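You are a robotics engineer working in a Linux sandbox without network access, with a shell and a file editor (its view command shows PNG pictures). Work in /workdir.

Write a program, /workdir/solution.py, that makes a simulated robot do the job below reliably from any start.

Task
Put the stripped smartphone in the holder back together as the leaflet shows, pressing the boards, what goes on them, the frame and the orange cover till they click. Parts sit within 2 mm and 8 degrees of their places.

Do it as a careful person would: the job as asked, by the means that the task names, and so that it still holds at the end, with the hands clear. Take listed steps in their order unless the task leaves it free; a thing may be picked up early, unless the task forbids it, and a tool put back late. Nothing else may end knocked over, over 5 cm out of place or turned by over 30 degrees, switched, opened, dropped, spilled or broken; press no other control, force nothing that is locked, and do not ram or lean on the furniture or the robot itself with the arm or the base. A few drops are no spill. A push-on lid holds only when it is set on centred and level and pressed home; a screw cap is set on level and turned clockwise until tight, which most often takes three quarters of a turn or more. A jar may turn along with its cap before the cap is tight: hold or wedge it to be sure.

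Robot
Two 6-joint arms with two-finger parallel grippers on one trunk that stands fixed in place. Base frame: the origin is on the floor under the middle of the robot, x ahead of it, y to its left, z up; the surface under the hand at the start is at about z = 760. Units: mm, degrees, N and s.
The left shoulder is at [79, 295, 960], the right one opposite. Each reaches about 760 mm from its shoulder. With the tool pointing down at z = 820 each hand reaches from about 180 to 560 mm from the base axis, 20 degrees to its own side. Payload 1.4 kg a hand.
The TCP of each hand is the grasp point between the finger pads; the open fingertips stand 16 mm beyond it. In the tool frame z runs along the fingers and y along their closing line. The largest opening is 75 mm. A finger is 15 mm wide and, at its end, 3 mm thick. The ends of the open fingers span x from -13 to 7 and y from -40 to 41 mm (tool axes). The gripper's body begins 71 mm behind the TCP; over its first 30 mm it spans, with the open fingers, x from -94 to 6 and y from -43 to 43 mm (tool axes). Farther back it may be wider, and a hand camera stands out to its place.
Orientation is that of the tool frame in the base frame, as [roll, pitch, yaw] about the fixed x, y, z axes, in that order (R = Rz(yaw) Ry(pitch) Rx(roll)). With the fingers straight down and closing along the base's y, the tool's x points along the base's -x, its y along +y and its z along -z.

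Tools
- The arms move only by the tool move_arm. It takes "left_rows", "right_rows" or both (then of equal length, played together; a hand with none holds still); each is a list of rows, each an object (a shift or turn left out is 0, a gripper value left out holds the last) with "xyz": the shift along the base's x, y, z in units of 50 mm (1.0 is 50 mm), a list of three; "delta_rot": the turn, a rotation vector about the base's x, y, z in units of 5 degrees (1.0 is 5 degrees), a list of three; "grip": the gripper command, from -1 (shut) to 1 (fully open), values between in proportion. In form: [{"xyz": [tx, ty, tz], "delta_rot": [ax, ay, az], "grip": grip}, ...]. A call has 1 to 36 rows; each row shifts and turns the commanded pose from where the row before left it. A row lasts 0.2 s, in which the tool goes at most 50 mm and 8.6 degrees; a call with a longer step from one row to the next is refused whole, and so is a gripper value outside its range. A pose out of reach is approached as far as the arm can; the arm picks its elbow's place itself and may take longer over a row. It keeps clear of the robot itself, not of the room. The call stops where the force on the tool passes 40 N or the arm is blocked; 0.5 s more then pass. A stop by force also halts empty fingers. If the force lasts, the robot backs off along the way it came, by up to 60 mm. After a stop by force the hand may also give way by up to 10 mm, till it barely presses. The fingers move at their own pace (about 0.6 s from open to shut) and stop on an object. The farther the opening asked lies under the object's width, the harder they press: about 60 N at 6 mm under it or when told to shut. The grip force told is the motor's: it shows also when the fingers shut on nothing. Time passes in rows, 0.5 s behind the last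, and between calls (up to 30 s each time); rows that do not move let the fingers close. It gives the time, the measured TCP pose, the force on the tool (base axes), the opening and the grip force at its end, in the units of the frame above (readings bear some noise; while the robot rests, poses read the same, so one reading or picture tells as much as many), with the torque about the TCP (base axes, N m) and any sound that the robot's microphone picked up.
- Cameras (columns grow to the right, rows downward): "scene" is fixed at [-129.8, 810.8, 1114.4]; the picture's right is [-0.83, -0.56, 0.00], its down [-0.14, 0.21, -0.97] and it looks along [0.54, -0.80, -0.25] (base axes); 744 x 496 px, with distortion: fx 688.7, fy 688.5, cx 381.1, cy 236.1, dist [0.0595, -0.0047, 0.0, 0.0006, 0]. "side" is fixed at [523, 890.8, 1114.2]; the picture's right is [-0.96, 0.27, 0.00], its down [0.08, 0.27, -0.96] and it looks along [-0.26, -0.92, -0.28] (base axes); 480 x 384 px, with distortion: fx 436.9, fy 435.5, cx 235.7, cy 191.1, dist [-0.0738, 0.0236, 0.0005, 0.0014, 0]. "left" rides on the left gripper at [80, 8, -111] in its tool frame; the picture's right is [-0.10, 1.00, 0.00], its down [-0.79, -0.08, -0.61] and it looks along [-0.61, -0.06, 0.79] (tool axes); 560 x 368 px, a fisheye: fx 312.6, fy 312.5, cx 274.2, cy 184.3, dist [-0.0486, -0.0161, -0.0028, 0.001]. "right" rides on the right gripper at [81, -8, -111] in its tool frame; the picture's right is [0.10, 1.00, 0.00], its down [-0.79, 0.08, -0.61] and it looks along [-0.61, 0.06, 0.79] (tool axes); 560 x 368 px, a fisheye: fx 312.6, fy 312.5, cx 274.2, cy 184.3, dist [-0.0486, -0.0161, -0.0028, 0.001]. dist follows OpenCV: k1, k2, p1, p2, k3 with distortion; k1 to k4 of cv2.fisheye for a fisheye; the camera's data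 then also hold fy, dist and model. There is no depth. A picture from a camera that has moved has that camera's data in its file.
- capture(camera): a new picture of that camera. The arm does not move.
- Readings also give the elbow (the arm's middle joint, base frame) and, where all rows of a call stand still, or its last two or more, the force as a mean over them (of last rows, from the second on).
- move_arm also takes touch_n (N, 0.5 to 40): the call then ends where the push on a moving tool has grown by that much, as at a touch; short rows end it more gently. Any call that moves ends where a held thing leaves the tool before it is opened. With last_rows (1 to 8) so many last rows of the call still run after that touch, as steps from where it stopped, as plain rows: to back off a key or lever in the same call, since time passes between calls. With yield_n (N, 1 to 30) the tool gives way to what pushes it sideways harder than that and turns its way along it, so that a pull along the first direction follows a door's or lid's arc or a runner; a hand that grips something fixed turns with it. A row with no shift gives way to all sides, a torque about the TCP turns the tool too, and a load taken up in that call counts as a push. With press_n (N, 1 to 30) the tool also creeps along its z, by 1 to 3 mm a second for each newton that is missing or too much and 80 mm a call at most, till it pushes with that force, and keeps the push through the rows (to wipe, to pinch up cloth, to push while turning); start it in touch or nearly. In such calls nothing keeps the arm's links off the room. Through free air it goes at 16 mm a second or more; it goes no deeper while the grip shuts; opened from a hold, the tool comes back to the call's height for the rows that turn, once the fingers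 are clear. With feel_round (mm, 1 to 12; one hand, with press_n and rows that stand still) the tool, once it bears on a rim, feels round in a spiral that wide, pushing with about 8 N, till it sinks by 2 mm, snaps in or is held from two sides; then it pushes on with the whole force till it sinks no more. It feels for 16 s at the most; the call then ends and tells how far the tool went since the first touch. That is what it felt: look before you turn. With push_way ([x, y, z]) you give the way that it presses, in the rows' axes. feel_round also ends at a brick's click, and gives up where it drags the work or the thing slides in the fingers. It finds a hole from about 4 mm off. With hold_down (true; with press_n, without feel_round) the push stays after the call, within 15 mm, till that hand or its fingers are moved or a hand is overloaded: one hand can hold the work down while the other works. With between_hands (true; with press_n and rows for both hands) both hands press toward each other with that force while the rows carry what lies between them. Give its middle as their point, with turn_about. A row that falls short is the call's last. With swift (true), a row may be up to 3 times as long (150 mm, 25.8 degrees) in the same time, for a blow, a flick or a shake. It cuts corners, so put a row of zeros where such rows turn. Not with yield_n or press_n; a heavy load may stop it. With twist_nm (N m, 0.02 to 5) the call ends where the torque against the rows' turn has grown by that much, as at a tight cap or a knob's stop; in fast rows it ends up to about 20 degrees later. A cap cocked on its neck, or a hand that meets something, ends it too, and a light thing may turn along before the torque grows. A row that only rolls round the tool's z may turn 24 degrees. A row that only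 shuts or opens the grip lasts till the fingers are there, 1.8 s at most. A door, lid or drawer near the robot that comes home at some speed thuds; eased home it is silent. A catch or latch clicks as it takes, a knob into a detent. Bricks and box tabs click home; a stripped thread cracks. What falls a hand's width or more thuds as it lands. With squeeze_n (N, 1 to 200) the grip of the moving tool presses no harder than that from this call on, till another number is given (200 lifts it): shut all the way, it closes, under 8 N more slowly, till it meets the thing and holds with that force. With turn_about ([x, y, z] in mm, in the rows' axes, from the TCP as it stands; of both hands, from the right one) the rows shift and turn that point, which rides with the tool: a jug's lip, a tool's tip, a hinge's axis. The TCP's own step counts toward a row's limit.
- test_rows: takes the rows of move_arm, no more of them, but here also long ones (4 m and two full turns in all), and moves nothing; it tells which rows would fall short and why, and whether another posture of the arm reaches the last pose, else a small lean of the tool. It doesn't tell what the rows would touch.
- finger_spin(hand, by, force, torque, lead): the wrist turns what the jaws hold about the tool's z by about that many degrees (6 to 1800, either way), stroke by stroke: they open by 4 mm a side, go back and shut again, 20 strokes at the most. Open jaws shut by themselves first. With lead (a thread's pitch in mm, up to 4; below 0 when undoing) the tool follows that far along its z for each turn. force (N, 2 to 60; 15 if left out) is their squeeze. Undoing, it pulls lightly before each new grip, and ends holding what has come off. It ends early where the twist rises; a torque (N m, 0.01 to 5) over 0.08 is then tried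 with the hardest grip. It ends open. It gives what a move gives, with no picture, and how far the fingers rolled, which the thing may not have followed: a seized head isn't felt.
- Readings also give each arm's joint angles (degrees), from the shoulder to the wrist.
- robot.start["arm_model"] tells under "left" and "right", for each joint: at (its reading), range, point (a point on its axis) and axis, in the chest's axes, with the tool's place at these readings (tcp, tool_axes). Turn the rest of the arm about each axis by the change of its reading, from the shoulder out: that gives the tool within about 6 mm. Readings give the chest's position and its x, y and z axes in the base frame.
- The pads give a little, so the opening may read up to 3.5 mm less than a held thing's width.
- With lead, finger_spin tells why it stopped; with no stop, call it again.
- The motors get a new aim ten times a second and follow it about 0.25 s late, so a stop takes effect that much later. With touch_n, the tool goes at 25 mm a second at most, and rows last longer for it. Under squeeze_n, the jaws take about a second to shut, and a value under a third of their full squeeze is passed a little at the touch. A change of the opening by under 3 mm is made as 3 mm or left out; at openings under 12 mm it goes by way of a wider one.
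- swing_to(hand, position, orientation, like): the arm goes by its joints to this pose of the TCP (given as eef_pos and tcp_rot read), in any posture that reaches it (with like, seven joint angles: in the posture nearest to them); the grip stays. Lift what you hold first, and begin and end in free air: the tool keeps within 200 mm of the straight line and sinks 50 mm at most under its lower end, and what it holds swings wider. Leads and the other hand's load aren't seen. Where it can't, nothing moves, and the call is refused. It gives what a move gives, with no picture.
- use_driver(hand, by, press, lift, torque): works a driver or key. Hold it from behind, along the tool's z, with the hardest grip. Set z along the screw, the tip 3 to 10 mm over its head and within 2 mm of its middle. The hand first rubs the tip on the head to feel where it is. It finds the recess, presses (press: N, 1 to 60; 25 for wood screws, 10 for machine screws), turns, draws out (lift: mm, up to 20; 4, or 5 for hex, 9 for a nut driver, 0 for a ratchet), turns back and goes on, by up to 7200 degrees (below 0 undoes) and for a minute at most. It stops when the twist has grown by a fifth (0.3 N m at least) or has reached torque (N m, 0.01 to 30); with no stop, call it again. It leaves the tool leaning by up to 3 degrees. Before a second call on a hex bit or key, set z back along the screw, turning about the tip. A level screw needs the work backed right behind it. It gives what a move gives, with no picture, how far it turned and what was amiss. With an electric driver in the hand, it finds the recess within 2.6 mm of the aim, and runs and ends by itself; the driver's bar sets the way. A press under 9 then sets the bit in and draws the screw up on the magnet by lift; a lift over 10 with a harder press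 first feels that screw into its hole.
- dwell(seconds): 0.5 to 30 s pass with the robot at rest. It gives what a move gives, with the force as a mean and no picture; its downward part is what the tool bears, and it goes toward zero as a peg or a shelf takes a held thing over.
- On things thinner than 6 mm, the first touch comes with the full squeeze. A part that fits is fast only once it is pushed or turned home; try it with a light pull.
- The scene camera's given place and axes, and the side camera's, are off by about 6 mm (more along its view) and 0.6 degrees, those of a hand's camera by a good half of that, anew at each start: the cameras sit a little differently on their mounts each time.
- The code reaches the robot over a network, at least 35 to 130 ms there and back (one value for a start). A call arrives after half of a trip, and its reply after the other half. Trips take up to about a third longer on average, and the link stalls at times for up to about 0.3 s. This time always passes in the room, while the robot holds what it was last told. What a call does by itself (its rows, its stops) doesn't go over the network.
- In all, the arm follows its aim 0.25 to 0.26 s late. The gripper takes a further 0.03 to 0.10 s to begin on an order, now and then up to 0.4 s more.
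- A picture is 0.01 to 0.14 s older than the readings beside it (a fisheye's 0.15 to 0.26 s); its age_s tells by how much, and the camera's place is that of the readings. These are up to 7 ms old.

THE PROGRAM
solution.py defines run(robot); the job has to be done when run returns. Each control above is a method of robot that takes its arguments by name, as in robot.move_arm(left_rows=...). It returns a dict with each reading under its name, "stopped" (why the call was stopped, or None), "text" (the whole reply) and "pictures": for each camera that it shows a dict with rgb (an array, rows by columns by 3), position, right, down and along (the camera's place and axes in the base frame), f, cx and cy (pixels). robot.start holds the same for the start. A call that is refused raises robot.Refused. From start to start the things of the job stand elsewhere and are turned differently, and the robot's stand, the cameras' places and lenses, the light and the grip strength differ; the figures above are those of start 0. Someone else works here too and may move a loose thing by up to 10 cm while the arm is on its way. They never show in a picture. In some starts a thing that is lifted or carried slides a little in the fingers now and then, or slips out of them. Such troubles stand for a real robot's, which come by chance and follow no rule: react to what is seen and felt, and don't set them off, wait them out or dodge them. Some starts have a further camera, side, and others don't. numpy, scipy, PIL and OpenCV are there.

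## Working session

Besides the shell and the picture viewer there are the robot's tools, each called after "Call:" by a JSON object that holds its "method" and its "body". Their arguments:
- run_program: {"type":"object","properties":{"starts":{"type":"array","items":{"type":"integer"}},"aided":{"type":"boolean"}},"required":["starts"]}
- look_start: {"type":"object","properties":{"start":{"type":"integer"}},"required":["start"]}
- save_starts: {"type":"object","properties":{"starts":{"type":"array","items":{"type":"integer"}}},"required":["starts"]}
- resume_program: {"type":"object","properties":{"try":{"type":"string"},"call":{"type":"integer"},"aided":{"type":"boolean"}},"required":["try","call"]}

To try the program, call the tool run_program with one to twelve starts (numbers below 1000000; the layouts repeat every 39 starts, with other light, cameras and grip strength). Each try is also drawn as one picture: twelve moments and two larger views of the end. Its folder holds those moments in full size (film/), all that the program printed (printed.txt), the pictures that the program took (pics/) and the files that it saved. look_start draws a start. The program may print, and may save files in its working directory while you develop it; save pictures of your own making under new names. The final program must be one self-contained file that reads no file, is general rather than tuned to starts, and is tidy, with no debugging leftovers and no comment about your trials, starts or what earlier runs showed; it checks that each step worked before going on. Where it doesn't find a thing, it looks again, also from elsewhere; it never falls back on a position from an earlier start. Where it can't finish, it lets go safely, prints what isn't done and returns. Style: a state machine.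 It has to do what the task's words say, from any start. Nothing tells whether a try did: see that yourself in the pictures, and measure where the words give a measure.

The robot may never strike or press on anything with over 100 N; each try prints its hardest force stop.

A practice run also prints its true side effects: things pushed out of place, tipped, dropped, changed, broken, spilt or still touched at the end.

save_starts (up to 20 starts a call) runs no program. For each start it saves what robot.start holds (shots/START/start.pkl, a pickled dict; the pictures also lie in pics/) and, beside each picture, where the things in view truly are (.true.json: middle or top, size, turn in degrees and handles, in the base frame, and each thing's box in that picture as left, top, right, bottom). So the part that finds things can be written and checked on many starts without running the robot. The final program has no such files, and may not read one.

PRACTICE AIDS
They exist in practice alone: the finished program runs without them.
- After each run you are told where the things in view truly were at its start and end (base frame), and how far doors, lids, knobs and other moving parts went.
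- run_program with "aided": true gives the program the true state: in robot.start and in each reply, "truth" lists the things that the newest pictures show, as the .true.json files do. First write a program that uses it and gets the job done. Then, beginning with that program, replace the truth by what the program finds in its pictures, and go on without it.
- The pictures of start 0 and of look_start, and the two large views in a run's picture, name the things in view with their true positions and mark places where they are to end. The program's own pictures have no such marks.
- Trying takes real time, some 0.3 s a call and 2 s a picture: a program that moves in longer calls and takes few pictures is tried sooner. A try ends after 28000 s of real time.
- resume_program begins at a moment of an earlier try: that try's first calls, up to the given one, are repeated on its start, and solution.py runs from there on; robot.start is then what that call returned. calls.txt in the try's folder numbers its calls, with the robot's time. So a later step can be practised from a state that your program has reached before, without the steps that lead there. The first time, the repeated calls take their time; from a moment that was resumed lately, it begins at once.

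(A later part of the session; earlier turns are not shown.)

```bash
cd /workdir/dev; ls; wc -l src/*; cat src/25_parts*
```

```text
__pycache__
aid.py
an14.py
an14b.py
an16.py
ba.pkl
ba.py
bias.py
blk.py
build.py
bv.py
cal.py
cam.py
close.py
col.pkl
col.py
colfit.py
colres.py
colstat.py
data
data_true.pkl
dbg_chart.py
dbg_cmp.py
dbg_odd.py
devrun.py
ds.py
dyn.py
dyn2.py
e1.py
e2.py
e3.py
e4.py
ed.py
edge.py
exp1.py
exp2.py
fba.py
fuse.py
fv.py
gba.pkl
gba.py
gba2.py
guard.py
heard.py
ins.py
kin.py
leaf.py
lg
mkchk.py
mkdata.py
mktrue.py
mont.py
ortho.py
ov.py
over.py
pba.py
pba_battery.pkl
pba_charging.pkl
pba_clip.pkl
pba_cover.pkl
pba_earpiece.pkl
pba_frame.pkl
pba_headphone.pkl
pba_logic.pkl
pba_loud.pkl
pba_main.pkl
pba_motor.pkl
pba_selfie.pkl
pba_shield.pkl
pba_sim.pkl
pba_strip.pkl
pba_wide.pkl
ph.py
ph2.py
plot.py
pops.py
pre.py
rc.py
reach.py
rn.py
s16_32.pkl
s16_9.pkl
sm.py
src
src_021
src_025
src_026
src_027
src_027b
src_029
stops.py
t1.py
t_aud.py
t_aud2.py
t_chk.py
t_close.py
t_dim.py
t_drift.py
t_dz.py
t_ex.py
t_exp.py
t_find.py
t_holds.py
t_land.py
t_mat.py
t_neg.py
t_phone.py
t_plan.py
t_seat.py
t_stock.py
t_tilt.py
t_u.py
t_why.py
t_z.py
t_z2.py
truth.py
tv.py
views.pkl
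vs.py
wr.py
xl.py
zoom.py
   106 src/10_geometry.py
   109 src/20_shapes.py
   224 src/25_parts.py
   292 src/30_view.py
   340 src/35_find.py
   435 src/40_arm.py
   107 src/50_grasp.py
   282 src/60_plan.py
   617 src/70_job.py
  2512 total


# ---------------------------------------------------------------- the parts
# A part's frame has its origin under its middle and, once it is seated, the mat frame's axes.

class Paint(enum.Enum):
    """Red, green and blue in the light from above, with the mat as the standard; then how much it shines."""
    RED = (1.17, 0.5, 0.45, 0)
    AMBER = (1.3, 0.85, 0.5, 0.3)
    ORANGE = (1.43, 0.72, 0.38, 0)
    YELLOW = (1.33, 1.13, 0.53, 0)
    GREEN = (0.53, 0.77, 0.57, 0.9)
    BLUE = (0.55, 0.68, 1.0, 0.3)
    NAVY = (0.6, 0.66, 0.76, 0.9)
    BLACK = (0.39, 0.39, 0.42, 0.4)
    GLASS = (0.47, 0.45, 0.44, 1)
    GREY = (0.62, 0.64, 0.67, 0)
    MESH = (0.77, 0.74, 0.68, 0.25)
    WHITE = (1.52, 1.5, 1.42, 0)
    STEEL = (1.02, 1.0, 0.95, 0.5)
    SILVER = (1.55, 1.52, 1.45, 0.9)
    GOLD = (1.4, 1.17, 0.6, 1)

    @property
    def rgb(self):
        return np.array(self.value[:3])


@dataclass
class Shape:
    """A block, a disc or a flat patch on a part; one without paint is a hole."""
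    size: tuple
    z: tuple
    paint: Paint
    at: tuple = (0.0, 0.0)
    corner: float = 0.0
    solid: bool = True

    def covers(self, points, margin=0.0):
        beyond = np.abs(points[:, :2] - self.at) - np.array(self.size) / 2 + self.corner
        return np.linalg.norm(np.maximum(beyond, 0), axis=1) + np.minimum(beyond.max(1), 0) < self.corner + margin

    def rim(self, gap):
        """Points round its outline, and their outward normals."""
        flat, points, normals = np.array(self.size) / 2 - self.corner, [], []
        trim = 0 if self.corner else 0.9
        for normal in np.array([[1, 0], [0, 1], [-1, 0], [0, -1]]):
            across = normal[::-1] * [-1, 1]
            out, half = abs(flat @ normal), abs(flat @ across)
            if half > trim:
                for along in np.linspace(trim - half, half - trim, max(2, int(2 * half / gap))):
                    points.append((out + self.corner) * normal + along * across)
                    normals.append(normal)
            count = math.ceil(self.corner * math.pi / 2 / gap)
            for angle in (np.arange(count) + 0.5) * math.pi / 2 / max(count, 1):
                normals.append(normal * math.cos(angle) + across * math.sin(angle))
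                points.append(out * normal + half * across + self.corner * normals[-1])
        return np.array(points) + self.at, np.column_stack([normals, np.zeros(len(normals))])

    def faces(self):
        """Its faces' outlines and normals, the top last."""
        corners = np.array([(1, 1), (-1, 1), (-1, -1), (1, -1), (1, 1)]) * (np.array(self.size) / 2 - self.corner) + self.at
        ring = []
        for quarter, (a, b) in enumerate(zip(corners, corners[1:])):
            angles = (quarter + np.linspace(0, 1, 4 if self.corner else 1)[::-1]) * math.pi / 2
            arc = (a + self.corner * np.column_stack([np.cos(angles), np.sin(angles)]))[::-1]
            count = math.ceil(np.linalg.norm(b - a) / 20)
            ring += [*arc[:-1], *(arc[-1] + (b - a) * i / count for i in range(count))]
        low, high = (np.column_stack([ring, np.full(len(ring), z)]) for z in self.z)
        for i in range(len(ring)) if self.solid else ():
            yield np.array([low[i - 1], low[i], high[i], high[i - 1]]), unit(np.cross(low[i] - low[i - 1], UP))
        if self.solid:
            yield low, -UP
        yield high, UP


def patch(size, z, paint, at=(0.0, 0.0), corner=0.0):
    return Shape(size, (z, z), paint, at, corner, False)


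def spot(width, z, paint, at=(0.0, 0.0)):
    return patch((width, width), z, paint, at, width / 2)


def socket(size, at, board):
    """The low wall round a seat on a board."""
    return [Shape((size[0] + 2.5, size[1] + 2.5), (2, 3.1), Paint.STEEL, at), patch(size, 2.85, board, at)]


@dataclass
class Grip:
    """Two opposite faces: their normal's axis, their middle, how far apart and how long and high they are."""
    axis: int
    middle: tuple
    width: float
    length: float
    z: tuple
    floor: float        # the fingers stay this far over the part's underside at its seat
    cost: float = 0.0


class Guide(enum.Enum):
    """What leads a part into its seat; the value is the way to draw its low corner, outwards or inwards."""
    POCKET = 1
    NOTHING = 0
    LID = -1


class Part:
    """A part with its seat (on the phone or on a board), the height of the rim round that, and where to press it."""

    def __init__(self, name, shapes, seat, symmetry, rim, grips=None, floor=0.0, on=None, guide=Guide.POCKET,
                 clicks=True, press=(0, 0, 0), on_stand=False, thin=False, slack=2.6):
        self.name, self.shapes, self.symmetry, self.on, self.clicks = name, shapes, symmetry, on, clicks
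        self.seat, self.rim, self.guide, self.on_stand = shift(*seat), rim, guide, on_stand
        self.press_at, self.press_opening = np.array(press[:2], float), press[2]
        solids = [shape for shape in shapes if shape.solid]
        self.half = np.max([np.abs(s.at) + np.array(s.size) / 2 for s in solids], axis=0)
        self.height = max(s.z[1] for s in solids)
        self.radius = np.linalg.norm(self.half)
        self.small, self.long, self.shell = self.radius < 12, max(self.half) > 30, self.radius > 60
        self.shortfall = guide.value * np.minimum(slack, 0.52 * self.half)      # of its low corner, as it is set down
        self.thin = thin        # it doesn't stand out of the fingers far enough to be pressed home in them
        self.middle = np.array([0, 0, self.height / 2])
        self.corners = np.array(list(itertools.product(*zip(-self.half, self.half), (0, self.height))))
        self.skirt = np.array([[*point, min(self.height, 3)] for point in Shape(2 * self.half, (0, 0), None).rim(1.5)[0]])
        self.stand = np.array([[*-np.maximum(self.half - 2.5, 3), -STAND_Z], [*np.maximum(self.half - 2.5, 3), -0.5]])
        self.stand_corners = np.array(list(itertools.product(*self.stand.T)))
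        self.blocks = np.array([[[*(s.at + k * np.array(s.size) / 2), z] for k, z in zip((-1, 1), s.z)] for s in solids])
        self.grips = grips or [Grip(axis, (0, 0), 2 * self.half[axis], 2 * self.half[1 - axis], (0, self.height), floor)
                               for axis in (0, 1) if 2 * self.half[axis] < FULL_OPENING - 10]
        self.edges = np.vstack([rows for shape in shapes for rows in self.edges_of(shape)])
        outlines, normals, self.paints = zip(*((*face, shape.paint) for shape in shapes for face in shape.faces()))
        self.points, self.normals = np.vstack(outlines), np.array(normals)
        self.starts = np.cumsum([0, *map(len, outlines)])       # where each face's outline begins among the points
        self.looks = np.array([paint.value if paint else (0, 0, 0, 0) for paint in self.paints])

    def edges_of(self, shape):
        points, outward = shape.rim(1.2 if self.radius < 20 else 2.0)
        below = [s.paint for s in self.shapes[:self.shapes.index(shape)] if s.covers(np.array([shape.at]))[0]]
        step = unit(shape.paint.rgb - below[-1].rgb) if below and shape.paint and below[-1] else ANY
        each = np.ones((len(points), 1))
        along = np.cross(UP, outward)
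        body, facing = shape.solid and shape.z[0] == 0, outward - 0.25 * UP
        yield np.hstack([points, each * shape.z[1], along, -outward, each * step, each * UP, facing if body else each * UP])
        if body:
            yield np.hstack([points, each * shape.z[0], along, each * UP, each * ANY, facing, facing])
            yield np.hstack([points, each * shape.z[0], along, -outward, each * ANY, each * -UP, each * -UP])

    def edges_from(self, eye):
        """The edges that the part itself doesn't hide from a place in its frame."""
        points = self.edges[:, None, :3]
        way = unit(eye - points) + 1e-9
        inset = np.array([0.5, 0.5, 0.3])
        a, b = (self.blocks[:, 0] + inset - points) / way, (self.blocks[:, 1] - inset - points) / way
        hidden = np.maximum(np.minimum(a, b).max(2), 0.6) < np.maximum(a, b).min(2)
        return self.edges[~hidden.any(1)]

    def turns(self):
        """The turns about its z that leave it as it is."""
        return [turn("z", 360 * i / self.symmetry) for i in range(self.symmetry)]

    def facings(self, odd):
        """The rotations that lay it upright each way round or, for a small part and if odd ones are wanted, on any face."""
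        if not self.small:
            return [turn("z", angle) for angle in range(0, 360 // self.symmetry, 90 if np.ptp(self.half) < 5 else 180)]
        return [np.eye(4)] + ([turn("x", 90), turn("x", 180)] + [turn("y", 90)] * (self.symmetry < 4)) * odd


def make_parts():
    """The parts in the leaflet's order."""
    p = Paint
    loose = dict(rim=2.1, floor=3.0, clicks=False)
    logic = Part("logic board", [
        Shape((50, 34.5), (0, 2), p.NAVY), *socket((13.1, 15.2), (13.15, -7.85), p.NAVY),
        *socket((15.2, 14.2), (-11.5, -6.7), p.NAVY), *socket((10.2, 10.2), (12.0, 10.7), p.NAVY),
        *socket((12.2, 12.2), (-12.5, 10.2), p.NAVY),
        *[Shape((3.5, 12.05), (2, 6.55), p.STEEL, (x, 0.1)) for x in (-23.27, 23.27)]],
        (0, 30.7, FLOOR_Z), 1, 2.1, on_stand=True,
        grips=[Grip(0, (0, 0.1), 50, 12, (2, 6.5), 3.0)] + [Grip(1, (x, 0.1), 12, 3.5, (2, 6.5), 3.4, 3) for x in (-23.3, 23.3)])
    charging = Part("charging board", [
        Shape((28.1, 21.3), (0, 2), p.GREEN), *socket((12.2, 18.3), (-7.02, -0.36), p.GREEN),
        Shape((7, 6.85), (2, 5.55), p.SILVER, (6.75, -7.9))],
        (-5.6, -53.5, FLOOR_Z), 1, 2.1, on_stand=True, press=(-1, 2, 0),
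        grips=[Grip(axis, (6.75, -7.9), 7, 7, (2, 5.5), floor) for axis, floor in ((0, 3.3), (1, 2.7))])
    return [
        Part("headphone module", [Shape((7.9, 12.9), (0, 5.7), p.WHITE),
                                  *[patch((5.85, 1.55), 5.9, p.GOLD, (0, y)) for y in (-3.63, 0, 3.63)]],
             (17, 57.8, FLOOR_Z), 2, **loose),
        Part("selfie camera", [Shape((9.1, 9.1), (0, 5.0), p.AMBER), spot(5.85, 5.25, p.GLASS)],
             (-17, 59.5, FLOOR_Z), 4, **loose),
        Part("earpiece", [Shape((13.95, 6.95), (0, 4.95), p.BLACK), patch((11.4, 4.9), 5.15, p.RED)],
             (0, 61, FLOOR_Z), 2, **loose),
        Part("vibration motor", [Shape((9.85, 9.85), (0, 5.1), p.SILVER, corner=4.925), spot(6.6, 5.25, p.BLUE)],
             (17.5, -55.5, FLOOR_Z), 12, **loose),
        charging, logic,
        Part("sim reader", [Shape((13.1, 15.1), (0, 3.7), p.WHITE), patch((7.9, 8.9), 3.9, p.RED),
                            patch((4.7, 5.3), 3.95, p.GOLD)],
             (13.15, -7.85, 2), 2, 1.6, floor=2.1, on=logic, on_stand=True, thin=True),
        Part("shield can", [Shape((15.0, 14.05), (0, 3.7), p.GOLD)],
             (-11.6, -8.2, 2), 2, 1.6, floor=2.1, on=logic, on_stand=True, thin=True),
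        Part("wide camera", [Shape((10, 10), (0, 5.85), p.BLACK), spot(5.8, 6.5, p.BLUE), spot(2.8, 6.5, p.GLASS)],
             (12.0, 10.7, 2), 4, 1.6, floor=2.8, on=logic),
        Part("main camera", [Shape((11.9, 11.9), (0, 6.75), p.SILVER), spot(9.65, 7.15, p.GLASS)],
             (-12.5, 10.2, 2), 4, 1.6, floor=3.4, on=logic),
        Part("loudspeaker", [Shape((11.9, 18), (0, 5.2), p.GREY), patch((8.5, 13.3), 5.6, p.MESH)],
             (-6.7, -0.6, 2), 2, 1.6, floor=2.8, on=charging),
        Part("battery", [Shape((48, 52), (0, 5.85), p.WHITE), patch((48, 4.4), 5.9, p.YELLOW, (0, 23.8))],
             (0, -15.1, FLOOR_Z), 1, **loose),
        Part("link strip", [Shape((7.2, 60.2), (4.3, 5.27), p.AMBER),
                            *[Shape((6.3, 5.1), (0, 5.55), p.SILVER, (0, y)) for y in (-33.33, 33.33)]],
             (1.4, -14.7, FLOOR_Z + 2), 2, 1.6, guide=Guide.NOTHING, press=(0, 0, 64),
             thin=True, grips=[Grip(0, (0, 0), 7, 30, (4.3, 5.3), 2.7)]),
        Part("connector clip", [Shape((18.6, 9.1), (1.4, 2.35), p.STEEL),
                                *[Shape((5.6, 8.9), (0, 3.6), p.STEEL, (x, 0)) for x in (-12.1, 12.1)],
                                *[spot(1.85, 3.7, p.BLACK, (x, 0)) for x in (-12.0, 12.0)]],
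             (1.4, -11.7, 5.7), 2, 0.8, floor=1.0, on=logic, guide=Guide.NOTHING, on_stand=True),
        Part("mid frame", [Shape((55.6, 137), (0, 10.5), p.GREY, corner=7.2), patch((53, 53.9), 10.5, None, (0, -14.95)),
                           patch((36.6, 13.4), 10.7, p.WHITE, (0, 23.66)), spot(10.7, 10.5, None, (-12.5, 40.75)),
                           spot(8.7, 10.5, None, (12.1, 41.25))],
             (0, 0, FLOOR_Z), 1, 4.0, floor=4.0, press=(0, -13, 66), slack=1.5),
        Part("rear cover", [Shape((59.05, 140), (0, 10.3), p.ORANGE, corner=9.3),
                            patch((41.9, 17.9), 10.7, p.BLACK, (0, 40.73), 5.2)],
             (0, 0, FLOOR_Z + 1), 1, 7.0, floor=4.0, guide=Guide.LID, press=(0, 0, 40), slack=1.9)]
```

```bash
cd /workdir/dev; cat src/30_view*
```

```text
# ---------------------------------------------------------------- pictures

MAT_SHADE, TABLE_SHADE, WOOD_SHADE = np.float32([[0.36, 0.92, 1.09], [0.28, 0.24, 0.21], [1.35, 1.0, 0.33]])
BENCH_SPREAD, TINT_CELL = np.float32([[0.14, 0.045, 0.03], [0.08, 0.022, 0.017]])


def tint(shades):
    """Colours as brightness (log), red over green, and green over blue."""
    red, green, blue = np.moveaxis(shades, -1, 0)
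    whole = red + green + blue + 0.2
    return np.stack([np.log(whole), (red - green) / whole, (green - blue) / whole], -1)


def likeness(change, spread):
    """From 0 to 1: how little a difference of tints is."""
    change = change / spread
    return (1 + np.einsum("...i,...i", change, change) / 10) ** -3


def average(image, weight, reach, otherwise):
    """The weighted mean round each pixel, and how much weight there is."""
    both = np.dstack([image * weight[..., None], weight]).astype(np.float32)
    both = cv2.GaussianBlur(cv2.resize(both, None, fx=0.25, fy=0.25, interpolation=cv2.INTER_AREA), (0, 0), reach / 4)
    both = cv2.resize(both, weight.shape[::-1])
    return (both[..., :-1] + 0.02 * otherwise) / (both[..., -1:] + 0.02), both[..., -1:]


@functools.cache
def fisheye_rays(shape, fx, fy, cx, cy, *dist):
    """The line of sight of each pixel."""
    v, u = np.indices(shape)
    flat = np.stack([(u - cx) / fx, (v - cy) / fy], -1)
    angles = np.linspace(0, 1.3, 200)
    angle = np.interp(np.linalg.norm(flat, axis=2), angles * np.polyval([*dist[::-1], 1], angles ** 2), angles)
    return np.float32(np.dstack([unit(flat) * np.sin(angle)[..., None], np.cos(angle)]))


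class View:
    """A picture with its lens and its camera's pose."""

    def __init__(self, picture):
        self.rgb = picture["rgb"]
        self.focal = np.array([picture["f"], picture.get("fy", picture["f"])])
        self.centre = np.array([picture["cx"], picture["cy"]])
        self.dist = np.array(picture.get("dist", np.zeros(5)), float)
        self.fisheye = picture.get("model") == "fisheye"
        axes = np.array([picture["right"], picture["down"], picture["along"]]).T
        self.camera = pose(Rotation.from_matrix(axes).as_matrix(), picture["position"])
        self.free = np.zeros(self.rgb.shape[:2], bool)
        self.free[4:-4, 4:-4] = True
        self.q = self.opening = self.hand = self.target = None

    def shades(self):
        """Its colours with the mat as the standard of light."""
        image = self.rgb.astype(np.float32)
        mat = (blueness(image) > 0.9) & self.free
        if mat.sum() < 200:
            mat = self.free
        else:
            cast = np.median(image[mat][:, 1] / image[mat][:, 2]) / 0.84
            image *= np.float32([1 / cast, 1, cast])
        light = image[..., 1:].mean(2, keepdims=True)
        return image / (average(light, mat, 24, np.median(light[mat]))[0] + 1)

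    def tints(self):
        return tint(self.shades)

    def bare(self):
        """The colours of the bench without the things on it, and how much the picture is like that (0 to 1)."""
        mat, fits = self.mat, []
        for colour, region in ((MAT_SHADE, mat), (TABLE_SHADE, ~mat), (WOOD_SHADE, ~mat & self.area(*WOOD_AREA))):
            for slack in (2.2, 1.0):
                weight = likeness(self.tints - tint(colour), slack * BENCH_SPREAD) ** 3 * (region & self.free & self.bench)
                colour, support = average(self.shades, weight, 14, colour)
            fits.append((colour, cv2.GaussianBlur(weight, (0, 0), 2) + support[..., 0]))
        (blue, _), (table, table_support), (wood, wood_support) = fits
        beyond = np.where((table_support > wood_support)[..., None], table, wood)
        blend = ((self.shades - beyond) * (blue - beyond)).sum(2) / ((blue - beyond) ** 2).sum(2)
        near = cv2.blur(np.float32(mat), (7, 7))
        colours = beyond + (blue - beyond) * np.clip(blend, near > 0.99, near > 0.01)[..., None]
        flank = (cv2.blur(np.float32(self.area(shift(z=TABLE_Z), MAT)), (5, 5)) > 0.01) | (near > 0.01)      # the mat's dark side
        plain = []
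        for expected in (colours, 0.3 * blue + 0.1 * beyond):
            change = self.tints - tint(expected)
            change[..., 0] *= np.where(change[..., 0] < 0, np.where(near > 0.99, 0.45, 0.25), 1)      # it may lie in a shadow
            plain.append(likeness(change, BENCH_SPREAD * (1.6 if plain else 1)))
        return colours, np.maximum(plain[0], 0.5 * plain[1] * (flank & (near < 0.99)))

    def usual(self):
        """How common each pixel's tint is on the holder and the phone."""
        cells = np.clip(np.rint((self.tints - (-1.6, -0.5, -0.4)) / TINT_CELL).astype(int), 0, 47)
        cells = np.ravel_multi_index(np.moveaxis(cells, -1, 0), (48,) * 3)
        counts = np.bincount(cells[self.free & self.area(*HOLDER_AREA)], minlength=48 ** 3).reshape((48,) * 3)
        return (78 / TINT_CELL.prod() / (counts.sum() + 1) * gaussian_filter(np.float32(counts), (3, 1, 1))).take(cells)

    def mat(self):
        return self.area(*MAT_AREA)

    def bench(self):
        """The pixels that show where parts may lie."""
        return self.area(*BENCH_AREA) & ~self.area(*LEAFLET_AREAS[0]) & ~self.area(*LEAFLET_AREAS[1])

    def area(self, plane, bounds):
        """The pixels of a hand's camera that show a rectangle in a plane."""
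        camera = inverse(plane) @ self.camera
        x, y, z = np.moveaxis(fisheye_rays(self.free.shape, *self.focal, *self.centre, *self.dist) @ np.float32(camera[:3, :3].T), -1, 0)
        span = -camera[2, 3] / np.minimum(z, -1e-6)
        x, y = camera[0, 3] + span * x, camera[1, 3] + span * y
        return (span > 0) & (x > bounds[0]) & (x < bounds[1]) & (y > bounds[2]) & (y < bounds[3])

    def behind(self, solids):
        """The pixels behind these small convex things."""
        mask = np.zeros(self.free.shape, np.uint8)
        for points in solids:
            if (unit(points - self.eye) @ self.camera[:3, 2]).max() > 0.3:
                cv2.fillConvexPoly(mask, cv2.convexHull(np.rint(self.pixels(points)).astype(np.int32)), 1)
        return mask > 0

    @property
    def eye(self):
        return self.camera[:3, 3]

    def lens(self, points):
        """Pixels of points in the camera's frame."""
        k, flat, depth = self.dist, points[..., :2], points[..., 2:]
        if self.fisheye:
            radius = np.linalg.norm(flat, axis=-1, keepdims=True) + 1e-9
            angle = np.minimum(np.arctan2(radius, depth), 1.3)
            a2 = angle * angle
            flat = flat * angle * (1 + a2 * (k[0] + a2 * (k[1] + a2 * (k[2] + a2 * k[3])))) / radius
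        else:
            flat = np.clip(flat / np.maximum(depth, 1e-3), -1.2, 1.2)
            r2 = (flat * flat).sum(-1, keepdims=True)
            flat = flat * (1 + r2 * (k[0] + r2 * k[1]))
        return flat * self.focal + self.centre

    def pixels(self, points):
        return self.lens(apply(inverse(self.camera), points))

    def shows(self, pixels, seen=None):
        rows, columns = self.free.shape
        u = np.clip(np.rint(pixels[..., 0]).astype(int), 0, columns - 1)
        v = np.clip(np.rint(pixels[..., 1]).astype(int), 0, rows - 1)
        return (self.free if seen is None else seen)[v, u]

    def colours(self, pixels, image=None):
        flat = pixels.astype(np.float32).reshape(-1, pixels.shape[-2], 2)
        image = self.rgb.astype(np.float32) if image is None else image
        parts = [cv2.remap(image, flat[i:i + 30000], None, cv2.INTER_LINEAR) for i in range(0, len(flat), 30000)]
        return np.concatenate(parts).reshape(*pixels.shape[:-1], -1)

    def plan(self, x, y, z):
        """Colours on a level grid (rows x, columns y), and where they are seen."""
        pixels = self.pixels(np.stack(np.broadcast_arrays(x[:, None], y[None], z), -1))
        return self.colours(pixels), self.shows(pixels)

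    def hide_hand(self, mount, margin, cargo=()):
        """Leaves out what the fingers, and any convex things in them, cover."""
        hidden = np.zeros(self.free.shape, np.uint8)
        fingers = [finger_corners(self.opening, side) for side in (-1, 1)]
        for piece in [*(f[:12] for f in fingers), *(f[8:] for f in fingers), *cargo]:
            corners = self.lens(apply(inverse(mount), piece))
            cv2.fillConvexPoly(hidden, cv2.convexHull(np.rint(16 * corners).astype(np.int32)), 1, shift=4)
        hidden = cv2.dilate(hidden, cv2.getStructuringElement(cv2.MORPH_ELLIPSE, (2 * margin + 1,) * 2))
        v, u = np.indices(hidden.shape)
        self.free = (hidden == 0) & (np.hypot(u - self.centre[0], v - self.centre[1]) < 0.9 * self.focal[0])
        self.free &= (v > 3) & (v < self.centre[1] + 0.3 * self.focal[1]) & (u > 3) & (u < u.max() - 3)


def find_edges(view, placed, edges, reach):
    """Looks across each visible model edge for the picture's edge.

    Returns its offsets (pixels), their strengths, and the offsets' slopes for a twist of the model.
    """
    to_camera = inverse(view.camera) @ placed
    sight = unit(inverse(to_camera)[:3, 3] - edges[:, :3])
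    edges = edges[((sight * edges[:, 12:15]).sum(1) > 0.03) | ((sight * edges[:, 15:18]).sum(1) > 0.03)]
    points = apply(to_camera, edges[:, :3])
    pixels = view.lens(points)
    seen = view.shows(pixels)
    edges, points, pixels = edges[seen], points[seen], pixels[seen]
    if not len(edges):
        return np.zeros(0), np.zeros(0), np.zeros((0, 6))
    slopes = np.stack([view.lens(points + 0.01 * axis) - pixels for axis in to_camera[:3, :3].T], 1) / 0.01
    along = unit((slopes * edges[:, 3:6, None]).sum(1))
    across = np.stack([-along[:, 1], along[:, 0]], 1)
    across *= np.where(((slopes * edges[:, 6:9, None]).sum(1) * across).sum(1) < 0, -1, 1)[:, None]
    steps = np.arange(-reach - 1, reach + 1.01, 0.5)
    grid = (pixels[:, None, None] + steps[:, None, None] * across[:, None, None]
            + np.array([-1.0, 0, 1])[:, None] * along[:, None, None]).astype(np.float32)
    profile = cv2.remap(view.rgb.astype(np.float32), grid.reshape(len(edges), -1, 2), None, cv2.INTER_CUBIC)
    profile = profile.reshape(len(edges), len(steps), 3, 3).mean(2)
    change, steps = profile[:, 2:] - profile[:, :-2], steps[1:-1]
    size = np.linalg.norm(change, axis=2) + 1e-6
    expected = np.maximum((change * edges[:, None, 9:12]).sum(2), 0) ** 2 / size
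    response = np.where(edges[:, 9:12].any(1)[:, None], expected, size)
    before, middle, after = response[:, :-2], response[:, 1:-1], response[:, 2:]
    merit = np.where((middle >= before) & (middle >= after), middle, 0) * np.exp(-0.5 * (steps[1:-1] / reach) ** 2)
    best = np.arange(len(edges)), merit.argmax(1)
    a, b, c = before[best], middle[best], after[best]
    offsets = steps[1:-1][best[1]] + 0.25 * np.clip((a - c) / (a - 2 * b + c - 1e-9), -1, 1)
    slopes = (slopes * across[:, None]).sum(2)
    return offsets, np.where(merit[best] > 0, b, 0), np.hstack([slopes, np.cross(edges[:, :3], slopes)])


@dataclass
class Fit:
    pose: np.ndarray
    information: np.ndarray
    matched: float      # how many sample points lie on an edge of the picture
    share: float        # and what part of the visible ones that is
    resemblance: float = 0.0


def fit_edges(sights, start, information, reaches, expected=None):
    """The pose at which edge models lie best on their pictures; sights are (view, edges) pairs."""
    expected = start if expected is None else expected
    placed, total, matched, count = start, information, 0.0, 0
    for reach in reaches:
        offsets, strengths, slopes = map(np.concatenate, zip(*(
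            find_edges(view, placed, edges, reach) for view, edges in sights)))
        trust = strengths ** 2 / (strengths ** 2 + 6.0 ** 2)
        strayed, twist = to_twist(inverse(expected) @ placed), np.zeros(6)
        for width in (0.8, 0.6, 0.4, 0.3, 0.3):
            weights = 4 * trust / (1 + ((offsets - slopes @ twist) / max(width * reach, 0.5)) ** 2) ** 2
            total = (slopes * weights[:, None]).T @ slopes + information
            twist = np.linalg.solve(total, slopes.T @ (weights * offsets) - information @ strayed)
        placed = placed @ from_twist(twist)
        matched, count = (trust * (np.abs(offsets - slopes @ twist) < 0.7)).sum(), len(offsets)
    return Fit(placed, total, matched, matched / max(count, 1))


def blueness(colours):
    """From 0 to 1: how much a colour is the mat's."""
    red, green, blue = np.moveaxis(colours, -1, 0)
    cool = (np.minimum(green, blue) - red) / (np.maximum(green, blue) + 25)
    even = green / (blue + 1)
    return np.clip((cool - 0.14) / 0.14, 0, 1) * np.clip((even - 0.58) / 0.1, 0, 1) * np.clip((1.25 - even) / 0.15, 0, 1)


def find_mat(views):
    """The mat frame in the base frame, roughly, from pictures whose cameras are in the base frame."""
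    cell, best = 5.0, (0.0, None)
    x, y = np.arange(-100, 1100, cell), np.arange(-800, 800, cell)
    votes = np.zeros((len(x), len(y)), np.float32)
    for view in views:
        colours, seen = view.plan(x, y, MAT_HEIGHT)
        blue = blueness(colours)
        votes += seen * (blue - 0.5 * (1 - blue) * (colours[..., 0] > 1.3 * colours[..., 2] + 10) - 0.1)
    u, v = np.meshgrid(np.arange(-50, 51) * cell, np.arange(-80, 81) * cell, indexing="ij")
    for bearing in range(-12, 13, 2):
        local = apply(turn("z", -bearing), np.stack([u, v, 0 * u], -1))
        depth = np.minimum.reduce([local[..., 0] - MAT[0], MAT[1] - local[..., 0],
                                   local[..., 1] - MAT[2], MAT[3] - local[..., 1]])
        pattern = (np.clip(depth / cell, -1, 1) * (depth > -40)).astype(np.float32)
        scores = cv2.matchTemplate(votes, pattern, cv2.TM_CCORR) / (pattern > 0).sum()
        i, j = np.unravel_index(scores.argmax(), scores.shape)
        if scores[i, j] > best[0]:
            best = scores[i, j], shift(x[i + 50], y[j + 80], MAT_HEIGHT) @ turn("z", bearing)
    return best[1] if best[0] > 0.25 else None


def find_bench(view):
    """Guesses at the bench's pose in a view whose camera pose may be far off."""
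    cell = 2.0
    x, y = np.arange(-260, 150, cell), np.arange(-400, 400, cell)
    u, v = np.meshgrid(x[20:-20], y[20:-20], indexing="ij")
    low, low_seen = view.plan(x, y, 0.0)
    high, high_seen = view.plan(x, y, JAW_Z)
    blue = (blueness(low) - 0.5) * low_seen
    yellow = np.clip(5 * (high[..., 1] - high[..., 2]) / (high.sum(-1) + 30), 0, 1) * high_seen
    guesses = []
    for bearing in (-6, -3, 0, 3, 6):
        a, b, _ = np.moveaxis(apply(turn("z", -bearing), np.stack([u, v, 0 * u], -1)), -1, 0)
        depth = np.minimum.reduce([a - MAT[0], MAT[1] - a, b - MAT[2], MAT[3] - b])
        jaws = sum(((a > x0 - 1) & (a < x1 + 1) & (b > y0) & (b < y1)) for x0, x1, y0, y1 in JAWS).astype(np.float32)
        patterns = ((blue, np.clip(depth / 6, -1, 1) * (np.abs(depth) < 25)),
                    (yellow, 12 * (cv2.GaussianBlur(jaws, (0, 0), 1) - cv2.GaussianBlur(jaws, (0, 0), 3))))
        scores = [cv2.matchTemplate(image.astype(np.float32), pattern.astype(np.float32), cv2.TM_CCORR)
                  for image, pattern in patterns]
        for score in (scores[0] + scores[1], scores[1]):
            i, j = np.unravel_index(score.argmax(), score.shape)
            guesses.append(shift((i - 20) * cell, (j - 20) * cell) @ turn("z", bearing))
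    return guesses
```

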